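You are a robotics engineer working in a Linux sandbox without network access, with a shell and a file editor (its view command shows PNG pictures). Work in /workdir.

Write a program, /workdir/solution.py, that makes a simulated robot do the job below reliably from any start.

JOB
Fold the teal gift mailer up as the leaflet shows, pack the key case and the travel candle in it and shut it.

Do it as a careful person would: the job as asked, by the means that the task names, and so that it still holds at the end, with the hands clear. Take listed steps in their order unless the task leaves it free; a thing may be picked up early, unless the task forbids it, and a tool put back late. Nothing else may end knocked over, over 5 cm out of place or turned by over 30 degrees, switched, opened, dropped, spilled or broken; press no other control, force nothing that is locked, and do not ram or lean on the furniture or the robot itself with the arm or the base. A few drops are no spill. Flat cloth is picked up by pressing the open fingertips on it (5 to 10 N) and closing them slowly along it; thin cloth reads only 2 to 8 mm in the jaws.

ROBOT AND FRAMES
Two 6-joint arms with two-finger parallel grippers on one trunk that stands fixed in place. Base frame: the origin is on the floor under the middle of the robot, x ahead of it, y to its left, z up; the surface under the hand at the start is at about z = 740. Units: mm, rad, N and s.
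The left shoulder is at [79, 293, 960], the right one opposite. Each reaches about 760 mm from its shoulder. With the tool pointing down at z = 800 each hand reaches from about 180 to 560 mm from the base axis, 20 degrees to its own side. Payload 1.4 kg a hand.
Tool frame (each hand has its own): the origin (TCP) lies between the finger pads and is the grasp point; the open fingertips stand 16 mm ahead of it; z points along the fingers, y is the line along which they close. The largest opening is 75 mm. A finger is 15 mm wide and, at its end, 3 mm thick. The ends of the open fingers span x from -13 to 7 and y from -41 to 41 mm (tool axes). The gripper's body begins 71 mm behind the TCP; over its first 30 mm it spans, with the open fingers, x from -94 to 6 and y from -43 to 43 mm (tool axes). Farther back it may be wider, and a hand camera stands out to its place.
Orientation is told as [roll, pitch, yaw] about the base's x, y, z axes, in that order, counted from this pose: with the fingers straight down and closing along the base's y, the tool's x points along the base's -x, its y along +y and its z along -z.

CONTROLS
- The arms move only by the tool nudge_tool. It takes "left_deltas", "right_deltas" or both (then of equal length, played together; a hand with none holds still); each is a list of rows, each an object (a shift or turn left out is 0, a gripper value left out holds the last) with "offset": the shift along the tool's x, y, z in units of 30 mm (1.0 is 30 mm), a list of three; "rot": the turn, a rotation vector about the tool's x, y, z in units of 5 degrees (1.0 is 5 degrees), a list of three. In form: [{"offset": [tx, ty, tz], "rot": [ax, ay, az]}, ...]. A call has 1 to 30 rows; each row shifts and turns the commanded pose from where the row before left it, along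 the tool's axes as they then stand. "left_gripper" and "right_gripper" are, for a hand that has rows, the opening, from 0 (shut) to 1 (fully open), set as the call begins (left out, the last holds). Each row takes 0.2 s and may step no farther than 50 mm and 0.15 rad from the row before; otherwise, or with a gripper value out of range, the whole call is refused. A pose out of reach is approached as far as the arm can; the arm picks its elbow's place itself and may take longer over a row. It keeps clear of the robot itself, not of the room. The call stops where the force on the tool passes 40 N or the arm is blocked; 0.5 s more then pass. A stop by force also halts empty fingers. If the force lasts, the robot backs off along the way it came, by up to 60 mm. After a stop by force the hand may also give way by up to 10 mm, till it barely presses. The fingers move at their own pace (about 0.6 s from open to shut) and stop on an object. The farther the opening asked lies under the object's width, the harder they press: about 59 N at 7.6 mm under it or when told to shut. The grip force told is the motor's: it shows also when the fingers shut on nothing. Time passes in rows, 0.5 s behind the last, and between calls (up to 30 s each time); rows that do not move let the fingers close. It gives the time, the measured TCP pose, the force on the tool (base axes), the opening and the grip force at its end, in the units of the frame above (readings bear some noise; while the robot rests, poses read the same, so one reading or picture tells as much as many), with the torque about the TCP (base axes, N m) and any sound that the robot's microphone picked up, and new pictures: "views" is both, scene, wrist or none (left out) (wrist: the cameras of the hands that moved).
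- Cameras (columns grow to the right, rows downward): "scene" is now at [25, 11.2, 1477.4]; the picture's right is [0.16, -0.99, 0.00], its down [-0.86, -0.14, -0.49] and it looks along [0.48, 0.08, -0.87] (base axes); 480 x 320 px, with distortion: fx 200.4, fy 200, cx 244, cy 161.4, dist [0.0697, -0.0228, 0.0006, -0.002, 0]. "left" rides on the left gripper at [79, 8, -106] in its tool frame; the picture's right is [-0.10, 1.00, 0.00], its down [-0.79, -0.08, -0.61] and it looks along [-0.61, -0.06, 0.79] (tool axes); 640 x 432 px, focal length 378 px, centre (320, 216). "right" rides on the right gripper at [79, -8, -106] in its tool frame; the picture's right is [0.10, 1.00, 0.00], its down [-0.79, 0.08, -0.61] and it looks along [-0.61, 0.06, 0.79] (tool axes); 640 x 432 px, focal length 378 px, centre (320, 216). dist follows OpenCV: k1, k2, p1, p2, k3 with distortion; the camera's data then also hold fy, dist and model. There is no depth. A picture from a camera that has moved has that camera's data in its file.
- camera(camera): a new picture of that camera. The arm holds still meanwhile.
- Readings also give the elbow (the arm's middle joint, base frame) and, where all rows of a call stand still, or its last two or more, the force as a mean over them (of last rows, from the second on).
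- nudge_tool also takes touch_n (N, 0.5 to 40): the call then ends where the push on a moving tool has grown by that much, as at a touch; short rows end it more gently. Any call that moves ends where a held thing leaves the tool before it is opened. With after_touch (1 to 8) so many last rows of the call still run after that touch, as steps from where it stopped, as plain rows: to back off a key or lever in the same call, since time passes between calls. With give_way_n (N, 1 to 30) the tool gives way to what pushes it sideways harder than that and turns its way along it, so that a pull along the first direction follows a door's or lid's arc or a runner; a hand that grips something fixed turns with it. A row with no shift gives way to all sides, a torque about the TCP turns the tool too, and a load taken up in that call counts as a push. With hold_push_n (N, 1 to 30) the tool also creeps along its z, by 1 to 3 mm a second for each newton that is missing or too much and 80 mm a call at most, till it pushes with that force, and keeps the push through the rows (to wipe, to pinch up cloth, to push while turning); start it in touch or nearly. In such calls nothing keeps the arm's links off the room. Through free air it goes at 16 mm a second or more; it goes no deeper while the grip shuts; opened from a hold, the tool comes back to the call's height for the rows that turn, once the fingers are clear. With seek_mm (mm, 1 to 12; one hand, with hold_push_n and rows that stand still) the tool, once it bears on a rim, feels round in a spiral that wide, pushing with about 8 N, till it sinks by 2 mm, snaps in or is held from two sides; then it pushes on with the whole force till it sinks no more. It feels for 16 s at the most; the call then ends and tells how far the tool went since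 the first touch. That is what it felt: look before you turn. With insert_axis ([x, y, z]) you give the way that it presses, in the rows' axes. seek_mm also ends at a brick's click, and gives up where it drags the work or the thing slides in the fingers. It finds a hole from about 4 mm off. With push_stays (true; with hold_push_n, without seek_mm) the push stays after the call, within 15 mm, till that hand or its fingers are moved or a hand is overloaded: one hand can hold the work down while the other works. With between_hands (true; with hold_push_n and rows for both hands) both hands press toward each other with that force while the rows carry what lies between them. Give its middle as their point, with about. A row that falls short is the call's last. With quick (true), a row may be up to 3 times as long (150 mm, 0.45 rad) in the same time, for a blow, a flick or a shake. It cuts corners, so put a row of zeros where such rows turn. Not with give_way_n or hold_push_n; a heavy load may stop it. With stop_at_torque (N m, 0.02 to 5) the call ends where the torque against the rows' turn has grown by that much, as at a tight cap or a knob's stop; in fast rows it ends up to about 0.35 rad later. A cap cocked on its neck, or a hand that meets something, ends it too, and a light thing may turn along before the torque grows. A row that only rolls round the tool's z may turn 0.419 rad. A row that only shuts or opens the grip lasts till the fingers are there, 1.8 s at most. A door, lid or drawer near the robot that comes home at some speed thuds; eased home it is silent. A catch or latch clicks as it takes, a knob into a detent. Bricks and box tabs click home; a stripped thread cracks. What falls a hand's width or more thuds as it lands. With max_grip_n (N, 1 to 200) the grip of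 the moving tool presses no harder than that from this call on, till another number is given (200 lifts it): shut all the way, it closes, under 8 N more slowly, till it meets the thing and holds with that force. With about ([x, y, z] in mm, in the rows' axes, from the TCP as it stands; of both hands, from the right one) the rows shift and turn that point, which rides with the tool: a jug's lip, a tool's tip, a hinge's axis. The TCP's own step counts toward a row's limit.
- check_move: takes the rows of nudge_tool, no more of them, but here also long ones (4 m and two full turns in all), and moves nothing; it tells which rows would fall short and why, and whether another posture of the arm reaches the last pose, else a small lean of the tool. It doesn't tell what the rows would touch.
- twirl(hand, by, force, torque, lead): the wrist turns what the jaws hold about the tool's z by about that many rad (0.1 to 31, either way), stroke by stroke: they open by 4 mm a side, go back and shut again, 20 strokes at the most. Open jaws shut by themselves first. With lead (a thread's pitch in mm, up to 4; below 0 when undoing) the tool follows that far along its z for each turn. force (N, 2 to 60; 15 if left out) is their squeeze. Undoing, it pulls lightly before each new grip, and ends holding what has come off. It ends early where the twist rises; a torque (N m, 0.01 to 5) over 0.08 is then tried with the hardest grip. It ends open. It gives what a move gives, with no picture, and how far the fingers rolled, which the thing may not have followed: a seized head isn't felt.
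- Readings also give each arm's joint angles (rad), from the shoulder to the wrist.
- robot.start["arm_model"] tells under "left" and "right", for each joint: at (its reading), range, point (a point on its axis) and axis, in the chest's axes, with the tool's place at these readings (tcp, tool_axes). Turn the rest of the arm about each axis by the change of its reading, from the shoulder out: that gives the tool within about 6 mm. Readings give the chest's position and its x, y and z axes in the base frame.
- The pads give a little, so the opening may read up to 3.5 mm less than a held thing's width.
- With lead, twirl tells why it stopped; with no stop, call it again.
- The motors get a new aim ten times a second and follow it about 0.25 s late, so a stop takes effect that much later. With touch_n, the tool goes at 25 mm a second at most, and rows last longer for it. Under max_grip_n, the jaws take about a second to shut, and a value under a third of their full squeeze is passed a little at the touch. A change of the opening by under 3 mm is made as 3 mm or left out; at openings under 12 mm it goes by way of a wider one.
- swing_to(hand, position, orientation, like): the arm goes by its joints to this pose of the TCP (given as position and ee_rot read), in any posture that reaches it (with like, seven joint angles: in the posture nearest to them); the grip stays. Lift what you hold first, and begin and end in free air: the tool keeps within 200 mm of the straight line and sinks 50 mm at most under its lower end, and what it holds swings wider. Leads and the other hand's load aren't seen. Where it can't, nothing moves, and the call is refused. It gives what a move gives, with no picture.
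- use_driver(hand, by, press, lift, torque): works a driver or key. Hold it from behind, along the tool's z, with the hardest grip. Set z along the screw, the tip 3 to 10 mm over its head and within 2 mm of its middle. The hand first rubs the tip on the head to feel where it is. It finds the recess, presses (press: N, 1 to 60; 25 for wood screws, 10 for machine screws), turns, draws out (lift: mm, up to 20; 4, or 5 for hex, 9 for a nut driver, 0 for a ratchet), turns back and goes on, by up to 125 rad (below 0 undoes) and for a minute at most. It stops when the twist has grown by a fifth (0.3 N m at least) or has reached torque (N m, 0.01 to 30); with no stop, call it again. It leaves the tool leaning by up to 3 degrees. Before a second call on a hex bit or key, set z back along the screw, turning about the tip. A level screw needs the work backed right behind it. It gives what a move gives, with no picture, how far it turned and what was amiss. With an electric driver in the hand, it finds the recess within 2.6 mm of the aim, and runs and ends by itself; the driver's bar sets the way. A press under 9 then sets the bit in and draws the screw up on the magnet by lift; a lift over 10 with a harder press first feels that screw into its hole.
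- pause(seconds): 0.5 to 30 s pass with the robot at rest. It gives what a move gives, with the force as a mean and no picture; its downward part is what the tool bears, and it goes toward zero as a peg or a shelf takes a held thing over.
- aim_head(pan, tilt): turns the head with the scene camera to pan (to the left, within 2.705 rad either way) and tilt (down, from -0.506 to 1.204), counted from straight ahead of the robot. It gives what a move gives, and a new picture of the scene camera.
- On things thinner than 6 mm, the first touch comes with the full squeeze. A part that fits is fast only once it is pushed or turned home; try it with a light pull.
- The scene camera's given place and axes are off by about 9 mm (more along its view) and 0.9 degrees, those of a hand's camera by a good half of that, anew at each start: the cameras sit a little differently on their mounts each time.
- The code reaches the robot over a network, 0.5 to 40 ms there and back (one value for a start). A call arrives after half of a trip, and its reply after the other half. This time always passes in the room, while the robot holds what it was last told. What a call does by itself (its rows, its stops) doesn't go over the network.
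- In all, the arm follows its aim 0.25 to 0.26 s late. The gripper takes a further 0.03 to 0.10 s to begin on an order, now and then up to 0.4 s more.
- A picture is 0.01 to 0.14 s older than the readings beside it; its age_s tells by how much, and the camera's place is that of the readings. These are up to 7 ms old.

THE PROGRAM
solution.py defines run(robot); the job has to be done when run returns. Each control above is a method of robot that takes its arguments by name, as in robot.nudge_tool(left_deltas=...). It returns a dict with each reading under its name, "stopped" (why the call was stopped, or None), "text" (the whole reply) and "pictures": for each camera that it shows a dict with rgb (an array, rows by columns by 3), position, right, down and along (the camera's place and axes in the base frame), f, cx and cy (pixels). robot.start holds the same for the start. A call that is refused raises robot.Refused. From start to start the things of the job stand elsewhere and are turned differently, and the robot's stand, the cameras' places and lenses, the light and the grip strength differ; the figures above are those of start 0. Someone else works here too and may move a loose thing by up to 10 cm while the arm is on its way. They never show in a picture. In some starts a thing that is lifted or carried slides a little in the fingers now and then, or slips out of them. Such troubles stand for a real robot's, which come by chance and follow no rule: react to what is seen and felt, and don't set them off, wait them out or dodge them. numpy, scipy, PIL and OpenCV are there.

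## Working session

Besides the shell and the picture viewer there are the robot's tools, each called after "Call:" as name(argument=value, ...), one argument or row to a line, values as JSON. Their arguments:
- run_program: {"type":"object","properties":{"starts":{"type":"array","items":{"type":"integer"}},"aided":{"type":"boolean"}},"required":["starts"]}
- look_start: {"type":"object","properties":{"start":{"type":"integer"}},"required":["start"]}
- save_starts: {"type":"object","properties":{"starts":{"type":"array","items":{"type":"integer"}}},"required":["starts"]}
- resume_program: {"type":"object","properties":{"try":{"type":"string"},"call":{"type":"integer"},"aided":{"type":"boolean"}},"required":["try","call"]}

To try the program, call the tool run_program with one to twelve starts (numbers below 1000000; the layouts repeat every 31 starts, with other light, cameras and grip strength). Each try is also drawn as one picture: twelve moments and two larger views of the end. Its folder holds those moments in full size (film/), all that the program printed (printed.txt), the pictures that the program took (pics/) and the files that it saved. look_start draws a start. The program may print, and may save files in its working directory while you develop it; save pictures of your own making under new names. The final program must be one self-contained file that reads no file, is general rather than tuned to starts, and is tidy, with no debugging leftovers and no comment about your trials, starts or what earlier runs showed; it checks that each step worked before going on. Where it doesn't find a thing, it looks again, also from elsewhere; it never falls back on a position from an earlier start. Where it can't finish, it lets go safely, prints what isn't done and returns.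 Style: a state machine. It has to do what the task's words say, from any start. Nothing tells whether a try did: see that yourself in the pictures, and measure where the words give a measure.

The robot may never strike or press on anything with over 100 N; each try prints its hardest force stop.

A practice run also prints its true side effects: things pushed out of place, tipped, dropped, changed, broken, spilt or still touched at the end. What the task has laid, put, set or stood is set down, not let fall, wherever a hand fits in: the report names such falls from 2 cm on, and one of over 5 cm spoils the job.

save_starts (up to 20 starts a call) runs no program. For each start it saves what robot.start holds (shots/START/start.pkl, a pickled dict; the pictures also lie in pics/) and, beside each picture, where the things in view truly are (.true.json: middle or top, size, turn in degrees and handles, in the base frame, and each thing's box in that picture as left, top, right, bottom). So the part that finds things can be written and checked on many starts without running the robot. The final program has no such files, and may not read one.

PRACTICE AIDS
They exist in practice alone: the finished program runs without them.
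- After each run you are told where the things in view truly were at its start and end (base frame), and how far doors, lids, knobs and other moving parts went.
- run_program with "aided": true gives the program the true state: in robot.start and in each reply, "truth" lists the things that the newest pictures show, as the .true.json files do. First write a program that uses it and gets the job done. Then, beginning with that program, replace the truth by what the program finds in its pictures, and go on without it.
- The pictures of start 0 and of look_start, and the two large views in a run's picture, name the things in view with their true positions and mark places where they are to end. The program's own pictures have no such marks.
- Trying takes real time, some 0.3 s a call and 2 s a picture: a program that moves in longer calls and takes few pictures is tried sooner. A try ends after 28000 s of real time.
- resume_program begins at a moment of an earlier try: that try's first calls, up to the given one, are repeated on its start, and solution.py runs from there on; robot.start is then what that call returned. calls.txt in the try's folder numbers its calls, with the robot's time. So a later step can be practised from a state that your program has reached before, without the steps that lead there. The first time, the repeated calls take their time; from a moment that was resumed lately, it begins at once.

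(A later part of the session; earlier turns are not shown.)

```bash
cd /workdir; cat dev/lib_run.py dev/dbg.py
```

```text
# ---------------------------------------------------------------- the state machine

State = namedtuple('State', 'work visits loose')
STATES = {      # what a state does, how often it may be entered, and which creases may have moved when it has failed
    'survey': State('finding the blank', 4, None),
    'clear_table': State('moving the items out of the way', 9, None),
    'line_up': State('laying the blank straight', 18, None),
    'calibrate': State('measuring the blank', 4, None),
    'front_wall': State('raising the front wall', 4, ['front']),
    'back_wall': State('raising the back wall', 4, ['back']),
    'turn_round': State('turning the mailer', 3, ['back']),
    'left_ears': State('folding in the left ears', 3, ['back', ('back ear', -1), ('front ear', -1)]),
    'right_ears': State('folding in the right ears', 3, ['back', ('back ear', 1), ('front ear', 1)]),
    'right_wall': State('rolling in the right wall', 4, ['back', ('outer', 1), ('inner', 1)]),
    'left_wall': State('rolling in the left wall', 4, ['back', ('outer', -1), ('inner', -1)]),
    'pack': State('packing the candle and the key case', 12, []),
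    'left_wing': State("folding the lid's left wing", 3, [('wing', -1)]),
    'right_wing': State("folding the lid's right wing", 3, [('wing', 1)]),
    'tuck_flap': State('folding the tuck flap', 3, ['lid', 'tuck']),
    'shut': State('shutting the lid', 4, ['lid', 'tuck'])}


class Machine(Job):
    """Each state does its part, checks it and names the state that follows."""

    def __init__(self, robot):
        super().__init__(robot)
        self.mishaps = (Failure, robot.Refused)
        self.clicks_before, self.packed, self.filled = 0, 0, 0.0

    def run(self, state='survey'):
        visits, failed = Counter(), False
        while state != 'done':
            visits[state] += 1
            if visits[state] > STATES[state].visits:
                print('Not done:', '; '.join(STATES[name].work for name in list(STATES)[list(STATES).index(state):]))
                return
            try:
                self.trace('==', state)
                if failed and STATES[state].loose is not None:
                    self.look_over(*STATES[state].loose)
                state, failed = getattr(self, state)(), False
            except self.mishaps as trouble:
                print('%s: %s' % (STATES[state].work, trouble))
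                self.trace('FAIL', trouble)
                failed = True
                self.let_all_go()
        print('The mailer is folded, packed and shut.')

    def attempt(self, action, *args):
        """Whether the action goes through."""
        try:
            action(*args)
        except self.mishaps as trouble:
            self.trace('attempt', trouble)
            return False
        return True

    def let_all_go(self):
        """After a mishap: sets down what is carried and takes the hands away, the one that holds the mailer last."""
        for arm in sorted(self.arms, key=lambda arm: arm not in self.body.moved_last):
            if arm.load:
                self.attempt(self.put_back, arm)
            if arm.tip()[2] < TABLE + 225:
                self.attempt(self.let_go, arm, arm.width + 16 * (arm.width > 1))
                back = vec(0, 0, 15) - 60 * arm.goal[1][:, 2]
                any(self.attempt(self.play, arm.path().shift(by, step=12)) for by in (back, (0, 0, 60)))
        for arm in self.arms:
            any(self.attempt(self.play, self.aside(arm, *at)) and self.attempt(self.body.renew_aim, arm) for at in ((280, 490), (360, 420)))

    def survey(self):
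        self.play(*(self.aside(arm) for arm in self.arms))
        self.body.aim_head(*HEAD)
        self.fit_mounts()
        self.play(*(self.aside(arm) for arm in self.arms))
        self.work_place = vec(max(478, near_edge(self.find_blank()) + 168), -30, 180)
        self.calibrate_on_blank(LOOKS[:3])
        return 'clear_table'

    def clear_table(self):
        views = [self.find(item) for item in self.items]
        for item, view in zip(self.items, views):
            if self.in_the_way(item, view):
                self.set_aside(item, view)
                return 'clear_table'
        return 'line_up'

    def line_up(self):
        self.find_blank()
        if apart(self.place, self.work_place) < 20:
            return 'calibrate'
        self.slide_blank()
        return 'line_up'

    def calibrate(self):
        self.calibrate_on_blank(LOOKS)
        return 'front_wall'

    def front_wall(self):
        self.raise_front()
        self.hands_off()
        self.look_over('front')
        expect(self.angles['front'] > 76, 'the front wall does not stand')
        return 'back_wall'

    def back_wall(self):
        self.raise_back()
        self.hands_off()
        self.look_over('back')
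        expect(self.angles['back'] > 72, 'the back wall does not stand')
        return 'turn_round'

    def turn_round(self):
        self.face_front()
        self.hands_off()
        self.look_over('back')
        expect(apart(self.place, vec(*FRONT_ON, -90)) < 35, 'the mailer does not face the robot')
        return 'left_ears'

    def ears(self, arm):
        names = [(wall + ' ear', -arm.side) for wall in ('back', 'front')]
        self.hold_floor(self.other(arm))
        for wall, name in zip(('back', 'front'), names):
            if self.angles[name] < 55:
                self.fold_ear(arm, wall)
        self.hands_off()
        self.look_over('back', *names)
        expect(all(self.angles[name] > 55 for name in names), 'an ear is not folded in')
        self.angles.update(dict.fromkeys(names, 86.0))

    def left_ears(self):
        self.ears(self.left)
        return 'right_ears'

    def right_ears(self):
        self.ears(self.right)
        return 'right_wall'

    def side_wall(self, arm):
        holder, outer = self.other(arm), ('outer', -arm.side)
        if self.angles[outer] < 20:
            self.hold_floor(holder)
            self.raise_side(arm)
            self.hands_off()
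            self.look_over('back', outer)
            expect(self.angles[outer] > 20, 'the side wall has not come up')
        if self.angles[outer] < 80:
            self.clicks_before = self.body.clicks
            self.hold_lid(holder)
            if arm is self.right:
                self.nudge_front(arm)
            (self.roll_side_again if self.angles['top', -arm.side] > 25 else self.roll_side)(arm)
            self.seat_tab(arm)
            self.release_lid(holder)
            self.hands_off()
            self.look_over('back', outer)
        if self.angles[outer] > 80 and self.body.clicks == self.clicks_before:
            self.press_side(arm)
            self.hands_off()
            self.look_over('back', outer)
        expect(self.angles[outer] > 80 and self.body.clicks > self.clicks_before, 'the side wall is not locked')
        self.angles.update({outer: 90, ('top', -arm.side): 80, ('inner', -arm.side): 99, 'front': 89, 'back': 89})

    def right_wall(self):
        self.side_wall(self.right)
        return 'left_wall'

    def left_wall(self):
        self.side_wall(self.left)
        return 'pack'

    def pack(self):
        area = self.filled_area()
        self.trace('filled', area)
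        if area > self.filled + 700:
            self.filled, self.packed = area, self.packed + 1
        if self.packed == len(self.items):
            return 'left_wing'
        item = self.items[self.packed]
        view = self.find(item)
        grasp = self.grasp_for(item, True)
        if grasp:
            self.pick(item, grasp)
            self.put_in(grasp.arm, item, (-1, 1)[self.packed])
        else:
            self.set_aside(item, view)
        self.play(*(self.aside(arm) for arm in self.arms))
        self.look_over()
        return 'pack'

    def wing(self, arm):
        holder, name = self.other(arm), ('wing', -arm.side)
        self.hold_wall(holder, FRONT_ON)
        self.fold_wing(arm)
        self.release_wall(holder)
        self.hands_off()
        self.look_over(name)
        expect(self.angles[name] > 72, 'a wing of the lid is not folded')

    def left_wing(self):
        self.wing(self.left)
        return 'right_wing'

    def right_wing(self):
        self.wing(self.right)
        return 'tuck_flap'

    def tuck_flap(self):
        self.hold_wall(self.left, (475, 90))
        self.fold_tuck(self.right)
        self.play(self.stand_by(self.right))
        self.slide_box(self.left, (402, -20))
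        self.release_wall(self.left)
        self.hands_off()
        self.look_over('lid', 'tuck')
        expect(self.angles['tuck'] > 35, 'the tuck flap is not folded')
        return 'shut'

    def shut(self):
        if self.angles['lid'] < 64:
            self.tuck_in(self.right)
        if self.angles['lid'] < 86:
            self.press_lid(self.right)
        self.play(*(self.aside(arm) for arm in self.arms))
        self.look_over('lid')
        self.play(self.aside(self.right))
        expect(self.angles['lid'] > 85, 'the lid is not shut')
        return 'done'


# ---------------------------------------------------------------- development only
import pickle, os, copy
np.set_printoptions(precision=1, suppress=True, linewidth=170)
LOG = []; PICS = []; TRUTH = {}
NAMES = {'front wall': 'front', 'back wall': 'back', 'lid': 'lid', 'tuck flap': 'tuck'}
for _w, _s in (('left', -1), ('right', 1)):
    NAMES.update({f'{_w} {a}': (b, _s) for a, b in (('outer wall', 'outer'), ('wall top', 'top'), ('inner wall', 'inner'), ('front ear', 'front ear'), ('back ear', 'back ear'), ('lid wing', 'wing'))})
def short(c): return c[:2] if isinstance(c, str) else ''.join(w[0] for w in c[0].split()) + 'LR'[c[1] > 0]
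DUMMY = {h + k: v for h in SIDE for k, v in (('_position', (330, 300 * SIDE[h], 900)), ('_ee_rot', (0, 0, 0)), ('_width', 0), ('_contact_force', (0, 0, 0)))}
class Spy:
    def __init__(s, robot):
        s.r = robot; s.start = dict(DUMMY, **robot.start); s.Refused = robot.Refused; s.n = 0; s.body = s.job = None; s.time = 0; s.eat(robot.start)
    def eat(s, r):
        s.time = r.get('time', s.time)
        for t in r.get('truth') or []: TRUTH[t['name'].replace('teal gift mailer', '').strip()] = dict(t, n=s.n)
        for l in r.get('text', '').split('\n'):
            if s.n and ('sound' in l or 'heard' in l or 'click' in l or 'thud' in l): note('   SOUND', s.n + OFFSET[0], l[:150])
    def __getattr__(s, name):
        def call(**kw):
            r = getattr(s.r, name)(**kw); s.n += 1; s.eat(r)
            e = dict(n=s.n + OFFSET[0], name=name, reply={k: v for k, v in r.items() if k != 'pictures'})
            if s.body: e['arms'] = {a.name: dict(sent=a.sent, goal=a.goal, way=a.way.copy(), lead=a.lead.copy(), err=a.err.copy(), mount=a.mount, q=a.q, width=a.width) for a in s.body.arms}
            if s.job:
                e['job'] = copy.deepcopy({k: v for k, v in s.job.__dict__.items() if k not in ('body', 'left', 'right', 'arms', 'play', 'spy', 'series', 'items', 'only', 'mishaps') and not callable(v)})
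                e['items'] = [dict(i.__dict__) for i in s.job.items]; e['body'] = dict(head_fix=s.body.head_fix, clicks=s.body.clicks)
            e['kw'] = kw; LOG.append(e)
            for c, p in (r.get('pictures') or {}).items(): PICS.append(dict(p, cam=c, log=len(LOG) - 1, n=s.n + OFFSET[0]))
            return r
        return call
def true_angles(since=-1): return {c: TRUTH[n]['now'] for n, c in NAMES.items() if n in TRUTH and TRUTH[n]['n'] > since}
def true_place(n):
    t = TRUTH['']; P = [(0, 0)]; Q = [t['centre'][:2]]
    for name, c in NAMES.items():
        if name in TRUTH and TRUTH[name]['n'] == t['n'] and PANELS[c][0] == 'floor': P.append(PANELS[c][1][:2]); Q.append(TRUTH[name]['pivot'][:2])
    P, Q = np.array(P, float), np.array(Q, float)
    return least_squares(lambda x: np.r_[(P @ rot_z(x[2])[:2, :2].T + x[:2] - Q).ravel(), x[2] - t['yaw']], vec(*t['centre'][:2], t['yaw'])).x
def dump(): pickle.dump((LOG, PICS), open('log.pkl', 'wb'))
OFFSET = [0]
import builtins
FILE = []
def note(*a):
    FILE.append(' '.join(f'{x:.2f}' if isinstance(x, float) else str(x) for x in a)); open('trace.txt', 'w').write('\n'.join(FILE) + '\n')
class Dev(Machine):
    quiet = False; only = ()
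    def __init__(s, robot):
        s.spy = Spy(robot); Machine.__init__(s, s.spy); s.spy.body = s.body; s.spy.job = s; s.bias = np.zeros(3)
    def trace(s, label, *more):
        if s.quiet: return
        a = true_angles(s.spy.n - 1); t = TRUTH.get('', {})
        if label in ('==', 'FAIL', 'attempt'): return note(label, s.spy.n + OFFSET[0], *more)
        note(f'{s.spy.n + OFFSET[0]} {s.spy.time:.0f}s', label, *more, ' '.join(f'{short(c)}={v:.0f}' for c, v in a.items() if abs(v) > 1.6 and (not s.only or short(c) in s.only)), '|', *((true_place(0), t['tilt'] or '') if t.get('n') == s.spy.n else ()),
              *(vec(*TRUTH[i.name]['centre'], TRUTH[i.name]['yaw']) for i in s.items if any(m is i.name for m in more) and i.name in TRUTH))
    def checkpoint(s, name): print('CHECKPOINT', name, 'call', s.spy.n + OFFSET[0])
    def restore(s, run, call):
        log = pickle.load(open(f'/workdir/runs/{run}/log.pkl', 'rb'))[0]; e = [e for e in log if e['n'] == call][0]; OFFSET[0] = call
        s.__dict__.update(e.get('job', {})); s.body.__dict__.update(e.get('body', {}))
        for i, d in zip(s.items, e.get('items', ())): i.__dict__.update(d)
        for a in s.arms:
            a.__dict__.update(e['arms'][a.name]); a.q_goal = a.joints_for(a.goal)
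            if 'now the measured' in str([x for x in log if x['n'] == call][0]['reply'].get('stopped')): print('RESTORED AT A STOP')
            a.update([x for x in log if x['n'] <= call and 'left_position' in x['reply']][-1]['reply'])
def run(robot):
    job = Dev(robot)
    try: experiment(job)
    except Failure as e: print('FAIL', e)
    finally: dump()
```

```bash
cd /workdir; cat dev/lib_arm.py
```

```text
# ---------------------------------------------------------------- moving

class Failure(Exception):
    """A step did not work out."""


def expect(condition, trouble):
    if not condition:
        raise Failure(trouble)


JOINT_LAG = np.radians([0.25, 0.7, 0.55, 0.35, 0.3, 0.35])    # how far friction keeps a joint behind its aim
JOINT_STIFFNESS = vec(80, 80, 80, 10, 10, 10) * 1000            # N mm a rad
NO_PUSH = np.zeros(3)
SHORT_ROW = re.compile(r'(\w+) hand out of reach.*?row (\d+)(?:.*?short by ([\d.]+) mm)?')


class Arm:
    """One arm: its readings, its calibration and the aim that it was last given."""

    def __init__(self, name, reply):
        self.name, self.side = name, SIDE[name]
        self.err = ERROR_MEAN.copy()
        self.mount = vec(79.47, 7.72 * self.side, -105.76), MOUNT_AXES[name]
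        self.mount_fitted, self.load = False, None
        self.way = np.zeros(6)
        self.lead = np.array([-JOINT_LAG, JOINT_LAG])
        self.update(reply)
        self.restart()

    def restart(self, likely_aim=None):
        """Takes the pose in which the arm stands for its goal, and for its aim unless another one is likely."""
        self.sent, self.q_goal, self.goal = likely_aim or self.read, self.q, (*self.pose(), NO_PUSH)
        self.aim_is_known = likely_aim is None

    def update(self, reply):
        n = self.name
        self.read = vec(*reply[n + '_position']), Rotation.from_euler('xyz', reply[n + '_ee_rot']).as_matrix() @ DOWN
        self.q = arm_ik(n, *self.read)
        self.width, self.force = reply[n + '_width'], vec(*reply[n + '_contact_force'])

    def pose(self):
        return true_pose(self.name, self.q, self.way, self.err)

    def tip(self):
        p, R = self.pose()
        return p + TIP * R[:, 2]

    def path(self, grip=None):
        return Path(self, grip)

    def camera_pose(self, q, way, err=None):
        p, R = true_pose(self.name, q, way, self.err if err is None else err)
        return p + R @ self.mount[0], R @ self.mount[1]

    def joints_for(self, pose):
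        """The joint readings at which the tool truly has this pose."""
        p, R = pose[:2]
        for _ in range(3):
            at = true_pose(self.name, arm_ik(self.name, p, R), 0.0, self.err)
            p, R = p + pose[0] - at[0], pose[1] @ at[1].T @ R
        return arm_ik(self.name, p, R)

    def reaches(self, poses, margin=0.05):
        joints = np.array([self.joints_for(pose) for pose in poses])
        return bool((joints > JOINT_LOW + margin).all() and (joints < JOINT_HIGH - margin).all())

    def within_reach(self, goal):
        """The goal, drawn toward an easy pose as far as it takes to reach it."""
        easy = Site(self).goal(330, 300, 190, 0, 15)
        return next((near for near in (blend(goal, easy, t) for t in np.linspace(0, 1, 34)) if self.reaches([near])), easy)

    def can(self, goals, slack=0.0):
        """Whether the arm reaches these goals with ease and keeps its hand, wrist and camera off the trunk."""
        for p, R, _ in goals:
            for part, least_x, free_z in (((-44, 0, -166.3), 215, 985), (self.mount[0], 212, 910),
                                          ((-94, 45, -55), 175, 985), ((-94, -45, -55), 175, 985)):
                x, _, z = p + R @ part
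                if x < least_x - slack and z < free_z:
                    return False
        return self.reaches(goals, 0.12)

    def jacobian(self, q):
        """How the fingertips move with each joint."""
        tips = [p + TIP * R[:, 2] for p, R in (arm_chain(self.name, q + 1e-4 * e)[-1] for e in np.eye(7, 6))]
        return (np.array(tips[:6]) - tips[6]) / 1e-4

    def lead_now(self):
        return (self.lead[0] * (1 - self.way) + self.lead[1] * (1 + self.way)) / 2 + BACKLASH * self.way

    def felt(self):
        """The force with which the fingertips push, from how far the joints lie behind their aims."""
        torque = (arm_ik(self.name, *self.sent) - self.q - self.lead.mean(0)) * JOINT_STIFFNESS
        doubt = JOINT_LAG * JOINT_STIFFNESS
        return np.linalg.lstsq(self.jacobian(self.q) / doubt[:, None], torque / doubt, rcond=None)[0]

    def aim(self, goal):
        """The pose to command next, so that the tool truly has the goal's pose and push."""
        q, push = self.joints_for(goal), goal[2]
        self.way = np.clip(self.way + (q - self.q_goal) / 0.004, -1, 1)
        self.goal, self.q_goal = goal, q
        strain = self.jacobian(q) @ push / JOINT_STIFFNESS if push.any() else 0.0
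        return arm_chain(self.name, q + self.lead_now() + strain)[-1]

    def row(self, aim):
        last, self.sent = self.sent, aim
        return row_between(last, aim)

    def learn_lag(self):
        """Corrects the lead of each joint that has come to rest off its goal in free air."""
        miss = self.q_goal + BACKLASH * self.way - self.q
        for j in np.flatnonzero(np.abs(miss) > 0.0006):
            if abs(self.way[j]) > 0.5:
                k = int(self.way[j] > 0)
                self.lead[k, j] = np.clip(self.lead[k, j] + miss[j], *np.sort((2 * k - 1) * vec(-1, 3.5) * JOINT_LAG[j]))
            self.way[j] = np.sign(miss[j])


def row_between(a, b):
    return {'offset': (a[1].T @ (b[0] - a[0]) / 30).tolist(), 'rot': (turn_of(a[1].T @ b[1]) / 5).tolist()}


def rows_between(a, b, step, turn_step):
    n = max(np.linalg.norm(b[0] - a[0]) / step, np.linalg.norm(turn_of(a[1].T @ b[1])) / turn_step)
    return max(1, int(np.ceil(n - 1e-6)))


class Path:
    """The goals (position, axes, push) of one arm, one a row, and the opening for its gripper."""

    def __init__(self, arm, grip):
        self.arm, self.grip, self.goals, self.end = arm, grip, [], arm.goal

    def to(self, *goals, step=36.0, turn_step=6.5):
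        for goal in goals:
            n = max(rows_between(self.end, goal, step, turn_step), int(np.ceil(np.linalg.norm(goal[2] - self.end[2]) / 5)))
            n *= not all(np.allclose(a, b) for a, b in zip(self.end, goal))
            self.goals += [blend(self.end, goal, (k + 1) / n) for k in range(n)]
            self.end = goal
        return self

    def shift(self, by, step=36.0):
        """Goes on by this much in the base frame, without pushing."""
        return self.to((self.end[0] + by, self.end[1], NO_PUSH), step=step)

    def over(self, goal, height):
        """Goes to the goal with the fingertips at least this high over the table on the way."""
        def raised(pose):
            return pose[0] + (0, 0, max(0.0, TABLE + height - (pose[0] + TIP * pose[1][:, 2])[2])), pose[1], NO_PUSH

        first = len(self.goals)
        self.to(raised(self.end), raised(goal), goal, step=44, turn_step=7.5)
        self.goals[first:-1] = [self.arm.within_reach(way) for way in self.goals[first:-1]]
        return self

    def push(self, force):
        return self.to((*self.end[:2], vec(*force)))

    def wait(self, rows):
        self.goals += [self.end] * rows
        return self


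class Site:
    """A frame on the table for one arm: u runs ahead, w out to the arm's own side and z up."""

    def __init__(self, arm, origin=(0, 0), heading=0.0):
        self.arm, self.heading = arm, heading
        self.origin, self.axes = vec(*origin[:2], TABLE), rot_z(heading) * (1, arm.side, 1)

    def goal(self, u, w, z, yaw=0.0, lean=0.0, roll=0.0, at=(0, 0), push=(0, 0, 0)):
        """The goal that has the fingertips' point at (toward the camera, outward) at this place.
        With yaw the hand's back turns outward, with roll the fingers point inward, with lean to its back."""
        s = self.arm.side
        R = rot_z(self.heading + s * yaw) @ rot_x(-s * roll) @ rot_y(-lean) @ DOWN
        return self.origin + self.axes @ vec(u, w, z) - R @ vec(at[0], s * at[1], TIP), R, self.axes @ vec(*push)

    def of(self, point):
        return (point - self.origin) @ self.axes

    def tip(self, at=(0, 0)):
        p, R = self.arm.pose()
        return self.of(p + R @ vec(at[0], self.arm.side * at[1], TIP))


class Body:
    """Both arms and the cameras."""

    def __init__(self, robot):
        self.robot = robot
        self.left, self.right = Arm('left', robot.start), Arm('right', robot.start)
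        self.arms = (self.left, self.right)
        self.reply, self.clicks, self.moved_last = robot.start, 0, ()
        self.head_fix = np.zeros(3), np.eye(3)

    def listen(self, reply):
        self.clicks += 'click' in str(reply.get('heard', ''))
        return reply

    def note(self, reply):
        self.reply = self.listen(reply)
        for arm in self.arms:
            arm.update(reply)
        return reply

    def play(self, *paths, **options):
        """Moves the arms along their paths together."""
        for path in paths:
            path.wait(max(1, *(len(p.goals) for p in paths)) - len(path.goals))
            if not path.arm.reaches(path.goals, 0.0):
                raise Failure('the %s hand does not reach %s' % (path.arm.name, np.round(path.end[0])))
        arms = self.moved_last = [path.arm for path in paths]
        aims = [[arm.aim(goal) for arm, goal in zip(arms, goals)] for goals in zip(*(path.goals for path in paths))]
        grips = {path.arm.name + '_gripper': float(np.clip(path.grip / 75.0, 0, 1)) for path in paths if path.grip is not None}
        for _ in range(20):
            played = [[arm.sent for arm in arms]]
            while aims and len(played) <= 30:
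                n = max(rows_between(a, b, 48, 8.3) for a, b in zip(played[-1], aims[0]))
                played.append([blend(a, b, 1 / n) for a, b in zip(played[-1], aims[0])] if n > 1 else aims.pop(0))
            rows = {arm.name + '_deltas': [arm.row(aim) for aim in own] for arm, own in zip(arms, zip(*played[1:]))}
            reply = self.note(self.robot.nudge_tool(**rows, **grips, **options))
            why = reply['stopped'] or ''
            short = 'now the measured' not in why and SHORT_ROW.search(reply['text'])
            if 'left the tool' in why and not any(arm.load for arm in self.arms):
                idle = [arm for arm in self.arms if arm not in arms]
                aims = [row + [arm.sent for arm in idle] for row in played[int(re.search(r'row (\d+)', why)[1]):] + aims]
                arms = arms + idle
                for arm in arms:
                    arm.sent = arm.read
            elif why and not short:
                for arm in self.arms:
                    arm.restart()
                raise Failure(why)
            elif short:
                row, missing = int(short[2]), float(short[3] or 0)
                for arm, before, aim in zip(arms, played[row - 1], played[row]):
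                    share = 1 - (arm.name == short[1]) * missing / max(np.linalg.norm(aim[0] - before[0]), missing, 1.0)
                    arm.restart(blend(before, aim, share))
                raise Failure(short[0])
            if not aims:
                return
        raise Failure('the move is stopped again and again')

    def renew_aim(self, arm):
        """In free air: gives the arm its aim outright, where a move that fell short has left it in doubt."""
        if not arm.aim_is_known:
            orientation = Rotation.from_matrix(arm.sent[1] @ DOWN).as_euler('xyz')
            self.note(self.robot.swing_to(hand=arm.name, position=arm.sent[0].tolist(), orientation=orientation.tolist(),
                                          like=self.reply[arm.name + '_joint angles']))
            arm.aim_is_known = True

    def allows(self, arm, goals, margin=6):
        """Whether the robot lets the arm go to these goals, even a little nearer to its trunk."""
        aims = [arm.sent] + [arm_chain(arm.name, arm.joints_for((p - (margin, 0, 0), R)))[-1] for p, R, _ in goals]
        rows = [row_between(a, b) for a, b in zip(aims, aims[1:])]
        return 'fall short' not in self.robot.check_move(**{arm.name + '_deltas': rows})['text']

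    def settle(self, *arms, within=0.7, tries=3):
        """Corrects the aims till the tools, free of contact, rest at their goals."""
        for _ in range(tries):
            arms = [arm for arm in arms if np.linalg.norm(arm.tip() - arm.goal[0] - TIP * arm.goal[1][:, 2]) > within]
            if not arms:
                break
            for arm in arms:
                arm.learn_lag()
            self.play(*(arm.path() for arm in arms))

    def pause(self, seconds):
        self.note(self.robot.pause(seconds=seconds))

    def aim_head(self, pan, tilt):
        self.note(self.robot.aim_head(pan=pan, tilt=tilt))

    def look(self, arm=None):
        camera = arm.name if arm else 'scene'
        view = View(self.listen(self.robot.camera(camera=camera))['pictures'][camera], arm)
        if not arm:
            view.pos, view.axes = view.pos + view.axes @ self.head_fix[0], view.axes @ self.head_fix[1]
        return view

    def correct_head(self, view, pos, axes):
        """Learns how the scene camera sits on the head from its true pose in this view."""
        given = view.axes @ self.head_fix[1].T
        self.head_fix = self.head_fix[0] + given.T @ (pos - view.pos), given.T @ axes


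# ---------------------------------------------------------------- calibration

def calibrate(arms, series):
    """Fits the arms' errors to the camera poses seen over the flat blank. Each series of such sightings
    has the blank in one place, roughly known; the fitted places are returned."""
    n, floor = len(ERROR_MEAN), np.diag(vec(0.4, 0.4, 0.4, 0.12, 0.12, 0.12) ** 2)
    seen = [(k, view, pos, R, np.linalg.cholesky(np.linalg.inv(2 * np.linalg.inv(info + 1e-3 * np.eye(6)) + floor)).T)
            for k, (_, sightings) in enumerate(series) for view, (pos, R, info) in sightings]
    rough = np.array([place for place, _ in series])

    def residual(x):
        errs, places = dict(zip(arms, x[:2 * n].reshape(2, n))), x[2 * n:].reshape(-1, 3)
        r = [((places - rough) / (7, 7, 0.6)).ravel()] + [(e - ERROR_MEAN) / ERROR_SPREAD for e in errs.values()]
        for k, view, pos, R, weight in seen:
            (origin, axes), (p, A) = box_frame(places[k]), view.arm.camera_pose(view.q, view.way, errs[view.arm])
            r.append(weight @ np.r_[axes.T @ (p - origin) - pos, turn_of(axes.T @ A @ R.T)])
        return np.concatenate(r)

    fit = least_squares(residual, np.r_[arms[0].err, arms[1].err, rough.ravel()], method='lm', max_nfev=300)
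    fit = least_squares(residual, fit.x, x_scale='jac', loss='soft_l1', f_scale=3, max_nfev=6)
    for arm, err in zip(arms, fit.x[:2 * n].reshape(2, n)):
        arm.err = err
        arm.goal = (*true_pose(arm.name, arm.q_goal, 0.0, err), arm.goal[2])
    return fit.x[2 * n:].reshape(-1, 3), np.sqrt(np.mean(fit.fun[rough.size + 2 * n:] ** 2))
```

```bash
cd /workdir; cat dev/lib_open.py
```

```text
# ---------------------------------------------------------------- finding and laying out

HEAD = (0.0, 1.05)
PIVOT = vec(0, 60, 0)       # the blank is turned about this point of it
LOOKS = ((130, -50, 5, 0), (70, -20, 15, 20), (70, -90, 0, -10), (90, -70, 25, 10), (60, 0, 5, 35))  # height, yaw, lean, roll
PRESS_POINTS = np.array(mirrored([(0, -72), (105, -73), (178, 0), (120, 0), (105, 75), (92, 168), (35, 228)]) + [(0, 60)], float)
PACKING_LEAN = 35
CARRY_HEIGHT = 35


def pivot_of(place):
    return place[:2] + (rot_z(place[2]) @ PIVOT)[:2]


def place_with(pivot, yaw):
    return vec(*(pivot - (rot_z(yaw) @ PIVOT)[:2]), yaw)


def apart(a, b):
    """About how far the mailer's rim lies apart at these two places."""
    return np.linalg.norm(a[:2] - b[:2]) + 2.5 * abs(wrap(a[2] - b[2]))


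class Grasp:
    """How an arm takes an item: where the hand's back faces, its lean, and how far along the item its tips lie."""

    def __init__(self, arm, heading, lean, along):
        self.arm, self.heading, self.lean, self.along = arm, heading, lean, along

    def goal(self, at, height, turned=0.0, push=0.0):
        return Site(self.arm, at, self.heading + turned).goal(self.along, 0, height, 0, self.lean, push=(0, 0, -push))

    def view_of(self, at):
        """A goal from which the hand's camera sees the item: with the hand steep if it reaches that, else drawn back."""
        steep, back = (Site(self.arm, at, self.heading).goal(self.along - 80 * np.tan(np.radians(lean)), 0, 85, 0, lean)
                       for lean in (min(self.lean, 8), self.lean))
        return steep if self.arm.can([steep]) else back


class Layout:
    """Knows where things are, and moves the flat blank and the items about."""

    def __init__(self, robot):
        self.body = Body(robot)
        self.left, self.right = self.arms = self.body.arms
        self.play = self.body.play
        self.place, self.work_place = None, None
        self.angles = dict.fromkeys(CREASES, 0.0)
        self.items = make_items()
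        self.series = []

    def other(self, arm):
        return self.right if arm is self.left else self.left

    def aside(self, arm, ahead=280, out=490):
        """The path that takes a hand out of the scene camera's view of the table."""
        goal = arm.within_reach(Site(arm).goal(ahead, out, 240))
        return arm.path().push(NO_PUSH).over(goal, 170 if self.angles['back'] > 10 else 90)

    def viewpoints(self):
        """Pictures of the table: first as things stand, then with the hands and the head elsewhere."""
        yield self.body.look()
        for pan, ahead, out in ((0, 280, 490), (0.35, 380, 570), (-0.35, 280, 330)):
            self.play(*(self.aside(arm, ahead, out) for arm in self.arms))
            self.body.aim_head(pan, HEAD[1])
            view = self.body.look()
            self.body.aim_head(*HEAD)
            yield view
        self.play(*(self.aside(arm) for arm in self.arms))

    # ------------------------------------------------------------ the flat blank

    def find_blank(self):
        for view in self.viewpoints():
            place, seen = search_blank(view, (450, -30), 300, np.arange(-180, 180, 5.0))
            shape, quality = fine_fit(view, Shape(search_blank(view, place, 12, place[2] + np.arange(-4, 5.0), 2.0)[0]), ())
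            self.trace('blank', shape.place, seen, quality)
            if seen > 0.75 and camera_over_blank(view, shape.place):
                self.place = shape.place
                return view
        raise Failure('the flat blank is not to be seen')

    def fit_mounts(self):
        for ahead, out, height in ((380, 330, 150), (360, 430, 110), (400, 250, 110)):
            arms = [arm for arm in self.arms if not arm.mount_fitted]
            if arms:
                self.play(*(arm.path(75).over(Site(arm).goal(ahead, out, height), 100) for arm in arms))
            for arm in arms:
                mount = fit_mount(arm.name, [self.body.look(arm)])
                arm.mount, arm.mount_fitted = mount or arm.mount, bool(mount)
                self.trace('mount', arm.mount[0], arm.mount_fitted)

    def look_goal(self, arm, height, yaw, lean, roll):
        """A goal within reach from which the hand's camera looks as squarely at the blank as it can."""
        p, R, _ = Site(arm).goal(0, 0, height, yaw, lean, roll)
        eye, along = p + R @ arm.mount[0], R @ arm.mount[1][:, 2]
        best = pivot_of(self.place) - (eye + along * (TABLE - eye[2]) / along[2])[:2]
        best[0] = min(best[0], 430)
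        goals = (Site(arm, at).goal(0, 0, height, yaw, lean, roll) for at in np.linspace(best, (380, 200 * arm.side), 12))
        return next((goal for goal in goals if arm.can([goal])), None)

    def calibrate_on_blank(self, looks):
        """Looks at the blank with both hands' cameras, and fits the arms and the scene camera to what they see."""
        before, sightings = self.place, []
        for arm in self.arms:
            for goal in filter(None, (self.look_goal(arm, *look) for look in looks)):
                self.play(arm.path(75).over(goal, 60), self.aside(self.other(arm)))
                view = self.body.look(arm)
                found = camera_over_blank(view, search_blank(view, before, 50, before[2] + np.arange(-12, 13.0, 2))[0])
                sightings += [(view, found)] if found else []
            self.play(self.aside(arm))
        view = self.find_blank()
        head = camera_over_blank(view, self.place)
        counts = [sum(seen.arm is arm for seen, _ in sightings) for arm in self.arms]
        if apart(before, self.place) > 4:
            raise Failure('the blank has been moved')
        if min(counts) < 2:
            raise Failure('the blank does not show clearly')
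        self.series.append((before, sightings))
        places, misfit = calibrate(self.arms, self.series)
        self.trace('calibrated', counts, places[-1], misfit)
        if misfit > 2.5:
            self.series.pop()
            raise Failure('the pictures of the blank do not agree')
        self.place = places[-1]
        origin, axes = box_frame(self.place)
        self.body.correct_head(view, origin + axes @ head[0], axes @ head[1])

    def drawing(self, arm, track):
        """The goals with which a hand presses on the blank and draws it along the track; None if out of reach."""
        pushes = np.c_[2.6 * unit(np.gradient(track, axis=0)) * (1, arm.side), np.full(len(track), -6)]
        options = ([Site(arm, at).goal(0, 0, 3, 0, lean, roll, push=push) for at, push in zip(track, pushes)]
                   for lean in (14, 26, 3, 40, -10) for roll in (12, 28))
        return next((goals for goals in options if arm.can(goals[::4])), None)

    def strokes(self):
        """Ways to draw the blank toward the work place, the best first. It takes two hands far apart to turn it."""
        miss, start = wrap(self.work_place[2] - self.place[2]), pivot_of(self.place)
        shift = pivot_of(self.work_place) - (abs(miss) > 60) * vec(25, 10) - start

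        def tracks(by):
            places = [place_with(start + t * shift, self.place[2] + t * by) for t in np.linspace(0, 1.15, 9)]
            return np.stack([PRESS_POINTS @ rot_z(place[2])[:2, :2].T + place[:2] for place in places], 1)

        for limit in (50, 30) if np.linalg.norm(shift) < 70 else (10,):
            own = tracks(np.clip(miss, -limit, limit))
            span = (own[:, None, :, 1] - own[None, :, :, 1]).min(-1)
            for i, k in zip(*np.unravel_index(np.argsort(-span, None)[:25], span.shape)):
                if span[i, k] > 170:
                    yield {self.left: own[i], self.right: own[k]}
        for track in sorted(tracks(0), key=lambda track: np.linalg.norm(track[0] - start)):
            yield {self.left if track[4, 1] > 0 else self.right: track}

    def slide_blank(self):
        for tracks in self.strokes():
            ways = {arm: self.drawing(arm, track) for arm, track in tracks.items()}
            if all(ways.values()):
                self.play(*(arm.path(0).over((way[0][0] + (0, 0, 18), way[0][1], NO_PUSH), 50) for arm, way in ways.items()))
                self.play(*(arm.path().shift((0, 0, -18), step=9).push((0, 0, -6)).to(*way, step=30) for arm, way in ways.items()))
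                self.play(*(self.aside(arm, 320, 400) for arm in ways))
                return
        raise Failure('the blank is out of reach')

    # ------------------------------------------------------------ the items

    def find(self, item):
        for view in self.viewpoints():
            others = [other.place for other in self.items if other is not item and other.place is not None]
            place, score = find_item(view, item, (450, 0), 620, others)
            self.trace('item', item.name, place, score)
            if score > 0.5:
                item.place = place
                return view
        raise Failure('the %s is not to be seen' % item.name)

    def room_needed(self, grid):
        """For each point of the grid, how far it lies outside the room that the mailer and the fingertips need."""
        needed = (np.linalg.norm(grid - pivot_of(self.work_place) + (12, 5), axis=-1) < 255) \
            | (np.linalg.norm(grid - FRONT_ON, axis=-1) < 235)
        step = grid[0, 1, 0] - grid[0, 0, 0]
        needed = needed.astype(np.uint8)
        for shift in np.linspace((0, 0), pivot_of(self.work_place) - pivot_of(self.place), 8):
            for *_, outline in PANELS.values():
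                corners = outline @ rot_z(self.place[2])[:2, :2].T + self.place[:2] + shift - grid[0, 0]
                cv2.fillPoly(needed, [np.round(corners / step).astype(np.int32)], 1)
        return cv2.distanceTransform(1 - needed, cv2.DIST_L2, 5) * step

    def in_the_way(self, item, view):
        grid = free_table(view)[0]
        nearest = np.linalg.norm(grid - item.place[:2], axis=-1).argmin()
        return self.room_needed(grid).flat[nearest] < item.radius + 12

    def grasp_for(self, item, for_packing):
        """The best way to take the item that the robot allows, or None."""
        headings = np.arange(-180, 180, 10.0) if item.round else wrap(item.place[2] + vec(0, 180))
        leans = (PACKING_LEAN,) if for_packing else (30, 20, 40, 10, 50, 0, -12, -22)
        shifts = (0,) if for_packing or item.round else (0, 22, -22)
        options = [(abs(heading) / 3 + abs(lean - PACKING_LEAN) + 2 * abs(shift) + 150 * (arm.side * item.place[1] < 0),
                    Grasp(arm, heading, lean, shift + item.grip_at * lean / PACKING_LEAN))
                   for arm in self.arms for heading in headings for lean in leans for shift in shifts]
        for _, grasp in sorted(options, key=lambda option: option[0]):
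            goals = [grasp.view_of(item.place), grasp.goal(item.place, 35), grasp.goal(item.place, 6)]
            if grasp.arm.can(goals, 12) and self.body.allows(grasp.arm, goals):
                return grasp
        return None

    def pick(self, item, grasp):
        """Takes the item, after a close look at where it lies now."""
        arm = grasp.arm
        self.play(arm.path(75).over(grasp.view_of(item.place), 100), self.aside(self.other(arm)))
        place, score = find_item(self.body.look(arm), item, item.place, 50)
        self.trace('close look', item.name, arm.name, grasp.heading, grasp.lean, place, score)
        if score < 0.45 or np.linalg.norm(place[:2] - item.place[:2]) > 22:
            raise Failure('the %s is no longer where it was seen' % item.name)
        item.place = place
        grasp.heading += 0 if item.round else wrap(place[2] - grasp.heading, 180)
        self.play(arm.path().to(grasp.goal(place, 32), step=20))
        self.body.settle(arm, within=1.5)
        still, score = find_item(self.body.look(arm), item, place, 20)
        self.trace('last look', item.name, still, score)
        expect(score > 0.35 and np.linalg.norm(still[:2] - place[:2]) < 12, 'the %s has been moved' % item.name)
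        self.play(arm.path().to(grasp.goal(place, 7), step=8))
        if arm.tip()[2] > TABLE + 13:
            raise Failure('the fingers have come down on the %s' % item.name)
        self.play(arm.path(0).wait(3), max_grip_n=30)
        self.trace('gripped', arm.tip(), arm.width)
        self.check_hold(arm, item)
        arm.load = item, arm.goal
        self.play(arm.path().shift((0, 0, 11), step=6))
        self.check_hold(arm, item)

    def check_hold(self, arm, item):
        if not -6 < arm.width - item.width < 3:
            raise Failure('the %s is not in the hand' % item.name)

    def let_go(self, arm, opening):
        arm.load = None
        self.play(arm.path(opening).push(NO_PUSH).wait(2), max_grip_n=200)

    def put_back(self, arm):
        """Sets what the hand still holds down where it was taken."""
        (item, taken), arm.load = arm.load, None
        if abs(arm.width - item.width) < 6:
            self.play(arm.path().over((taken[0] + (0, 0, 12), *taken[1:]), CARRY_HEIGHT).to(taken, step=4))
            self.let_go(arm, 75)

    def free_spots(self, view, item):
        """Places on the bare table, out of the way, where the item can lie; the best come first."""
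        grid, bare = free_table(view)
        bare = cv2.morphologyEx(bare.astype(np.uint8), cv2.MORPH_CLOSE, np.ones((2, 2), np.uint8))
        bare[np.linalg.norm(grid - item.place[:2], axis=-1) < item.radius + 25] = 1
        room = np.minimum(cv2.distanceTransform(bare, cv2.DIST_L2, 5) * 8 - 5, self.room_needed(grid) - 25)
        spots = grid[room > item.radius]
        cost = np.linalg.norm(np.abs(spots) - (400, 380), axis=-1) + 0.5 * np.linalg.norm(spots - item.place[:2], axis=-1)
        return spots[np.argsort(cost)]

    def set_aside(self, item, view):
        """Carries the item, just over the table, to a free place where it is easy to take."""
        spots, grasp = self.free_spots(view, item), self.grasp_for(item, False)
        if not grasp:
            raise Failure('the %s is out of reach' % item.name)
        self.pick(item, grasp)
        arm, others = grasp.arm, [other.place[:2] for other in self.items if other is not item and other.place is not None]
        for spot in spots[spots[:, 1] * arm.side > 0][:600:6]:
            track = np.linspace(item.place[:2], spot, 9)
            height = CARRY_HEIGHT if any(np.linalg.norm(track - other, axis=1).min() < 150 for other in others) else 18
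            for turned in (-grasp.heading, -grasp.heading / 2, 0):
                way = [grasp.goal(at, height, turned * k / 8) for k, at in enumerate(track)]
                if arm.can(way[2:]) and self.body.allows(arm, way, 0):
                    self.play(arm.path().to(*way, step=24, turn_step=5))
                    self.check_hold(arm, item)
                    self.play(arm.path().to(grasp.goal(spot, 12, turned), step=8).to(grasp.goal(spot, 6, turned, 1), step=3))
                    self.let_go(arm, 75)
                    self.trace('set aside', spot, turned)
                    self.play(self.aside(arm))
                    return
        raise Failure('there is no free place for the %s' % item.name)
```

```bash
cd /workdir; cat dev/lib_geom.py; cat dev/report.py
```

```text
import re
from collections import Counter, namedtuple

import numpy as np
import cv2
from scipy.ndimage import map_coordinates
from scipy.optimize import least_squares
from scipy.spatial.transform import Rotation

# ---------------------------------------------------------------- geometry
# Lengths are in mm and angles in degrees, joint angles of the arms in rad.

TABLE = 740.0
SIDE = {'left': 1, 'right': -1}
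DOWN = np.diag([-1.0, 1.0, -1.0])


def vec(*a):
    return np.array(a, float)


def unit(v):
    return v / (np.linalg.norm(v, axis=-1, keepdims=True) + 1e-12)


def turn(v):
    """Rotation matrix of a rotation vector in degrees."""
    return cv2.Rodrigues(np.radians(np.asarray(v, float)))[0]


def turn_of(R):
    return np.degrees(Rotation.from_matrix(R).as_rotvec())


def rot_x(a):
    return turn((a, 0, 0))


def rot_y(a):
    return turn((0, a, 0))


def rot_z(a):
    return turn((0, 0, a))


def wrap(a, period=360.0):
    return (a + period / 2) % period - period / 2


def blend(a, b, t):
    """The pose (and push, if any) that lies the share t of the way from a to b."""
    return (a[0] + (b[0] - a[0]) * t, a[1] @ turn(turn_of(a[1].T @ b[1]) * t),
            *(x + (y - x) * t for x, y in zip(a[2:], b[2:])))


def polar(r, a):
    return vec(r * np.cos(np.radians(a)), r * np.sin(np.radians(a)))


# ---------------------------------------------------------------- arm kinematics

JOINT_LOW = vec(-2.583, -1.535, 0.45, -1.535, 0.035, -2.059)
JOINT_HIGH = vec(3.019, 2.059, 3.054, 1.535, 3.106, 2.059)


def arm_ik(hand, p, R):
    s = SIDE[hand]
    wrist = p - 44 * R[:, 0] - 166.3 * R[:, 2] - vec(60, 300 * s, 960)
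    swing = np.arctan2(wrist[1], wrist[0])
    out = vec(np.cos(swing), np.sin(swing), 0)
    z = R[:, 2]
    lean = np.arcsin(np.clip(z[1] * out[0] - z[0] * out[1], -1, 1))
    pitch = np.arctan2(-z[2], z @ out)
    r, e = wrist @ out - 20 - 74 * np.cos(pitch), wrist[2] + 74 * np.sin(pitch)
    upper, fore, d = 264.0, np.hypot(245, 60), np.hypot(r, e)
    d = min(d, upper + fore - 0.01)
    q2 = np.pi / 2 - np.arctan2(e, r) - np.arccos((upper ** 2 + d ** 2 - fore ** 2) / (2 * upper * d))
    q3 = np.pi - np.arccos((upper ** 2 + fore ** 2 - d ** 2) / (2 * upper * fore)) + np.arctan2(60, 245)
    x0 = -np.sin(pitch) * out - vec(0, 0, np.cos(pitch))
    roll = np.arctan2(np.cross(x0, R[:, 0]) @ z, x0 @ R[:, 0])
    return vec(-s * swing, q2, q3, pitch - q2 - q3 + np.pi / 2, np.pi / 2 + s * lean, -s * roll)


def arm_chain(hand, q, longer=(0, 0, 0)):
    """Shoulder, elbow, wrist, wrist centre and the tool pose at these joint angles."""
    s, a = SIDE[hand], np.degrees(q)
    R = rot_z(-s * a[0])
    shoulder = vec(60, 300 * s, 960) + 20 * R[:, 0]
    R = R @ rot_y(a[1])
    elbow = shoulder + (264 + longer[0]) * R[:, 2]
    R = R @ rot_y(a[2] - 90)
    wrist = elbow + R @ vec(245 + longer[1], 0, 60)
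    R = R @ rot_y(a[3] - 90)
    centre = wrist - (74 + longer[2]) * R[:, 2]
    R = R @ rot_x(s * (a[4] - 90)) @ rot_z(s * a[5]) @ DOWN
    return shoulder, elbow, wrist, centre, (centre + R @ vec(44, 0, 166.3), R)


def reach_margin(hand, p, R):
    q = arm_ik(hand, p, R)
    return float(np.minimum(q - JOINT_LOW, JOINT_HIGH - q).min())


# What separates the read pose from the true one: joint offsets, flex under gravity, link lengths,
# shift and tilt of the arm's foot, shift and turn of the hand. Usual values and their spread:
ERROR_MEAN = np.r_[np.zeros(6), 0.4, -0.5, 1.1, np.zeros(14)]
ERROR_SPREAD = np.r_[0.7, 0.8, 1.0, 2.0, 1.5, 4.0, 0.4, 0.8, 0.4, 1, 1, 0.5, 5, 4, 3, 0.4, 0.4, 0.8, 0.8, 1.2, 0.5, 0.5, 0.3]
BACKLASH = np.radians([0.13, 0.04, 0.03, 0.07, 0.08, 0.05])


def true_pose(hand, q, way, err):
    """The tool's true pose at the read joint angles q, which were reached going this way."""
    q = q + np.radians(err[:6]) - BACKLASH * way
    fore = q[1] + q[2] - np.pi / 2
    load = np.cumsum([0.25 * np.cos(fore + q[3]), 0.6 * np.cos(fore), 0.9 * np.sin(q[1])])
    q[1:4] += np.radians(err[6:9] * vec(load[2], load[1], 4 * load[0]))
    p, R = arm_chain(hand, q, err[9:12])[-1]
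    foot, tilt = vec(60, 300 * SIDE[hand], 960), turn((err[15], err[16], 0))
    return foot + tilt @ (p + R @ err[17:20] - foot) + err[12:15], tilt @ R @ turn(err[20:23])


# ---------------------------------------------------------------- the hand

TIP = 14.6
FINGER_EDGE = np.array([(8.7, 20.2, -48.8), (8.6, 19.1, -46), (8.7, 6.1, -14.9), (6.5, 2.5, TIP),
                        (6.5, 0, TIP), (-6.7, 0, TIP), (-34, 0, -25)])
MOUNT_AXES = {'left': np.array([[-0.0973, -0.7871, -0.6091], [0.9953, -0.0769, -0.0597], [0, -0.612, 0.7909]]),
              'right': np.array([[0.0973, -0.7871, -0.6091], [0.9953, 0.0769, 0.0597], [0, -0.612, 0.7909]])}


def hand_hulls(width):
    """Convex parts of the hand in its tool frame: two pieces a finger, body, wrist and camera."""
    def layer(x0, x1, thick, z):
        return [(x, y, z) for x in (x0, x1) for y in (0, thick)]

    tip, knee, root = layer(-6.7, 6.5, 2.5, TIP), layer(-30, 8.7, 6.1, -15), layer(-80, 9, 21, -49)
    parts = [(np.array(piece) + (0, width / 2, 0)) * (1, s, 1) for s in (1, -1) for piece in (tip + knee, knee + root)]
    half = max(43.0, width / 2 + 22)
    for xs, ys, zs in (((-94, 9), (-half, half), (-49, -62)), ((-94, 6), (-43, 43), (-62, -101)),
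                       ((-76, -12), (-32, 32), (-101, -200)), ((62, 100), (-24, 24), (-98, -135))):
        parts.append(np.array([(x, y, z) for x in xs for y in ys for z in zs], float))
    return parts


# ---------------------------------------------------------------- the mailer
# Its frame: origin on the table under the middle of the floor, x to its right wall, y to its lid.

CARD = 2.6


def mirrored(half):
    return half + [(-x, y) for x, y in half[::-1] if x]


def make_panels():
    """name: (parent, a point of the crease, its axis, outline). The outlines lie in the flat blank."""
    notch = [(10.5 * np.sin(a), -110 + 10.5 * np.cos(a)) for a in np.radians([0, 30, 60, 90])]
    corner = [(49.9 + 22 * np.cos(a), 240.4 + 22 * np.sin(a)) for a in np.radians([0, 22, 45, 68, 90])]
    panels = {
        'floor': (None, (0, 0), (1, 0), mirrored([(88.2, -51.5), (88.2, 51.5)])),
        'front': ('floor', (0, -51.5), (-1, 0), mirrored(notch + [(85, -110), (85, -51.5)])),
        'back': ('floor', (0, 51.5), (1, 0), mirrored([(85, 51.5), (85, 110.4)])),
        'lid': ('back', (0, 110.4), (1, 0), mirrored([(76.9, 110.4), (76.9, 210.3)])),
        'tuck': ('lid', (0, 210.3), (1, 0), mirrored([(71.9, 210.3)] + corner))}
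    ear = [(85, 54.8), (128.5, 54.8), (131.8, 58), (131.8, 92.3), (107, 106.6), (85, 108.1)]
    wing = [(76.9, 113), (84, 113.8), (92, 117.2), (104, 126), (114, 137), (126.3, 155), (126.3, 185.7), (76.9, 203.3)]
    for s in (1, -1):
        for name, parent, x, outline in (
                ('outer', 'floor', 88.2, [(88.2, -52.6), (147.4, -52.6), (147.4, 52.6), (88.2, 52.6)]),
                ('top', ('outer', s), 147.4, [(147.4, -48.6), (154.1, -48.3), (154.1, 48.3), (147.4, 48.6)]),
                ('inner', ('top', s), 154.1, [(154.1, -48.3), (210.4, -45.5), (210.4, 45.5), (154.1, 48.3)]),
                ('front ear', 'front', 85, [(x, -y) for x, y in ear[::-1]]),
                ('back ear', 'back', 85, ear),
                ('wing', 'lid', 76.9, wing)):
            panels[name, s] = (parent, (s * x, 0), (0, -s), [(s * a, b) for a, b in outline[::s]])
    return {n: (parent, vec(*at, CARD / 2), vec(*axis, 0), np.array(outline, float))
            for n, (parent, at, axis, outline) in panels.items()}


PANELS = make_panels()
CREASES = list(PANELS)[1:]


def panel_frames(angles):
    """For each panel the turn and shift that take it from the flat blank to its folded place."""
    frames = {'floor': (np.eye(3), np.zeros(3))}
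    for name in CREASES:
        parent, at, axis, _ = PANELS[name]
        (R, t), fold = frames[parent], turn(axis * angles[name])
        frames[name] = R @ fold, t + R @ (at - fold @ at)
    return frames


def box_frame(place):
    return vec(place[0], place[1], TABLE), rot_z(place[2])
# python3 dev/report.py RUN : end states and item places of all starts of a run
import sys,glob,re
RUN=sys.argv[1]
exec(open('/workdir/dev/dry.py').read())
for d in sorted(glob.glob(f'/workdir/runs/{RUN}_start*'),key=lambda d:int(d.split('start')[1])):
    L,P=pickle.load(open(d+'/log.pkl','rb'));T=open(d+'/trace.txt').read().split('\n');last={};rel={}
    for e in L:
        tr={t['name']:t for t in e['reply'].get('truth') or []};last.update(tr)
        for k in('travel candle','key case'):
            if k in tr and 'teal gift mailer' in tr:
                box=tr['teal gift mailer'];rel[k]=(vec(*tr[k]['centre'])-box['centre'])@rot_z(box['yaw']+90)
    a={n[17:]:t['now'] for n,t in last.items() if 'now' in t}
    tips=[re.search(r'\[(.*?)\]',t)[1].split()[0] for t in T if re.match(r'\d+ \d+s down \[',t) and int(t.split()[0])>min([int(x.split()[1]) for x in T if x.endswith(' pack')]+[9999])]
    beak=[re.findall(r'(?:li|tu)=(\d+)',t) for t in T if 'beak 58' in t or 'beak 59' in t or 'tuck let go' in t]
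    clicks=[T[i+1].split()[3] for i,t in enumerate(T) if 'click' in t and 'roll' in T[i+1]]
    print(d.split('start')[1],*(f"{k[0]}={v[0]:.0f},{v[1]:.0f}" for k,v in rel.items()),'tips',*tips,'| lid',a.get('lid'),'tuck',a.get('tuck flap'),'wings',a.get('left lid wing'),a.get('right lid wing'),'beak',*('/'.join(b) for b in beak),'click@',*clicks,'fails',sum(t.startswith('FAIL') for t in T))
```

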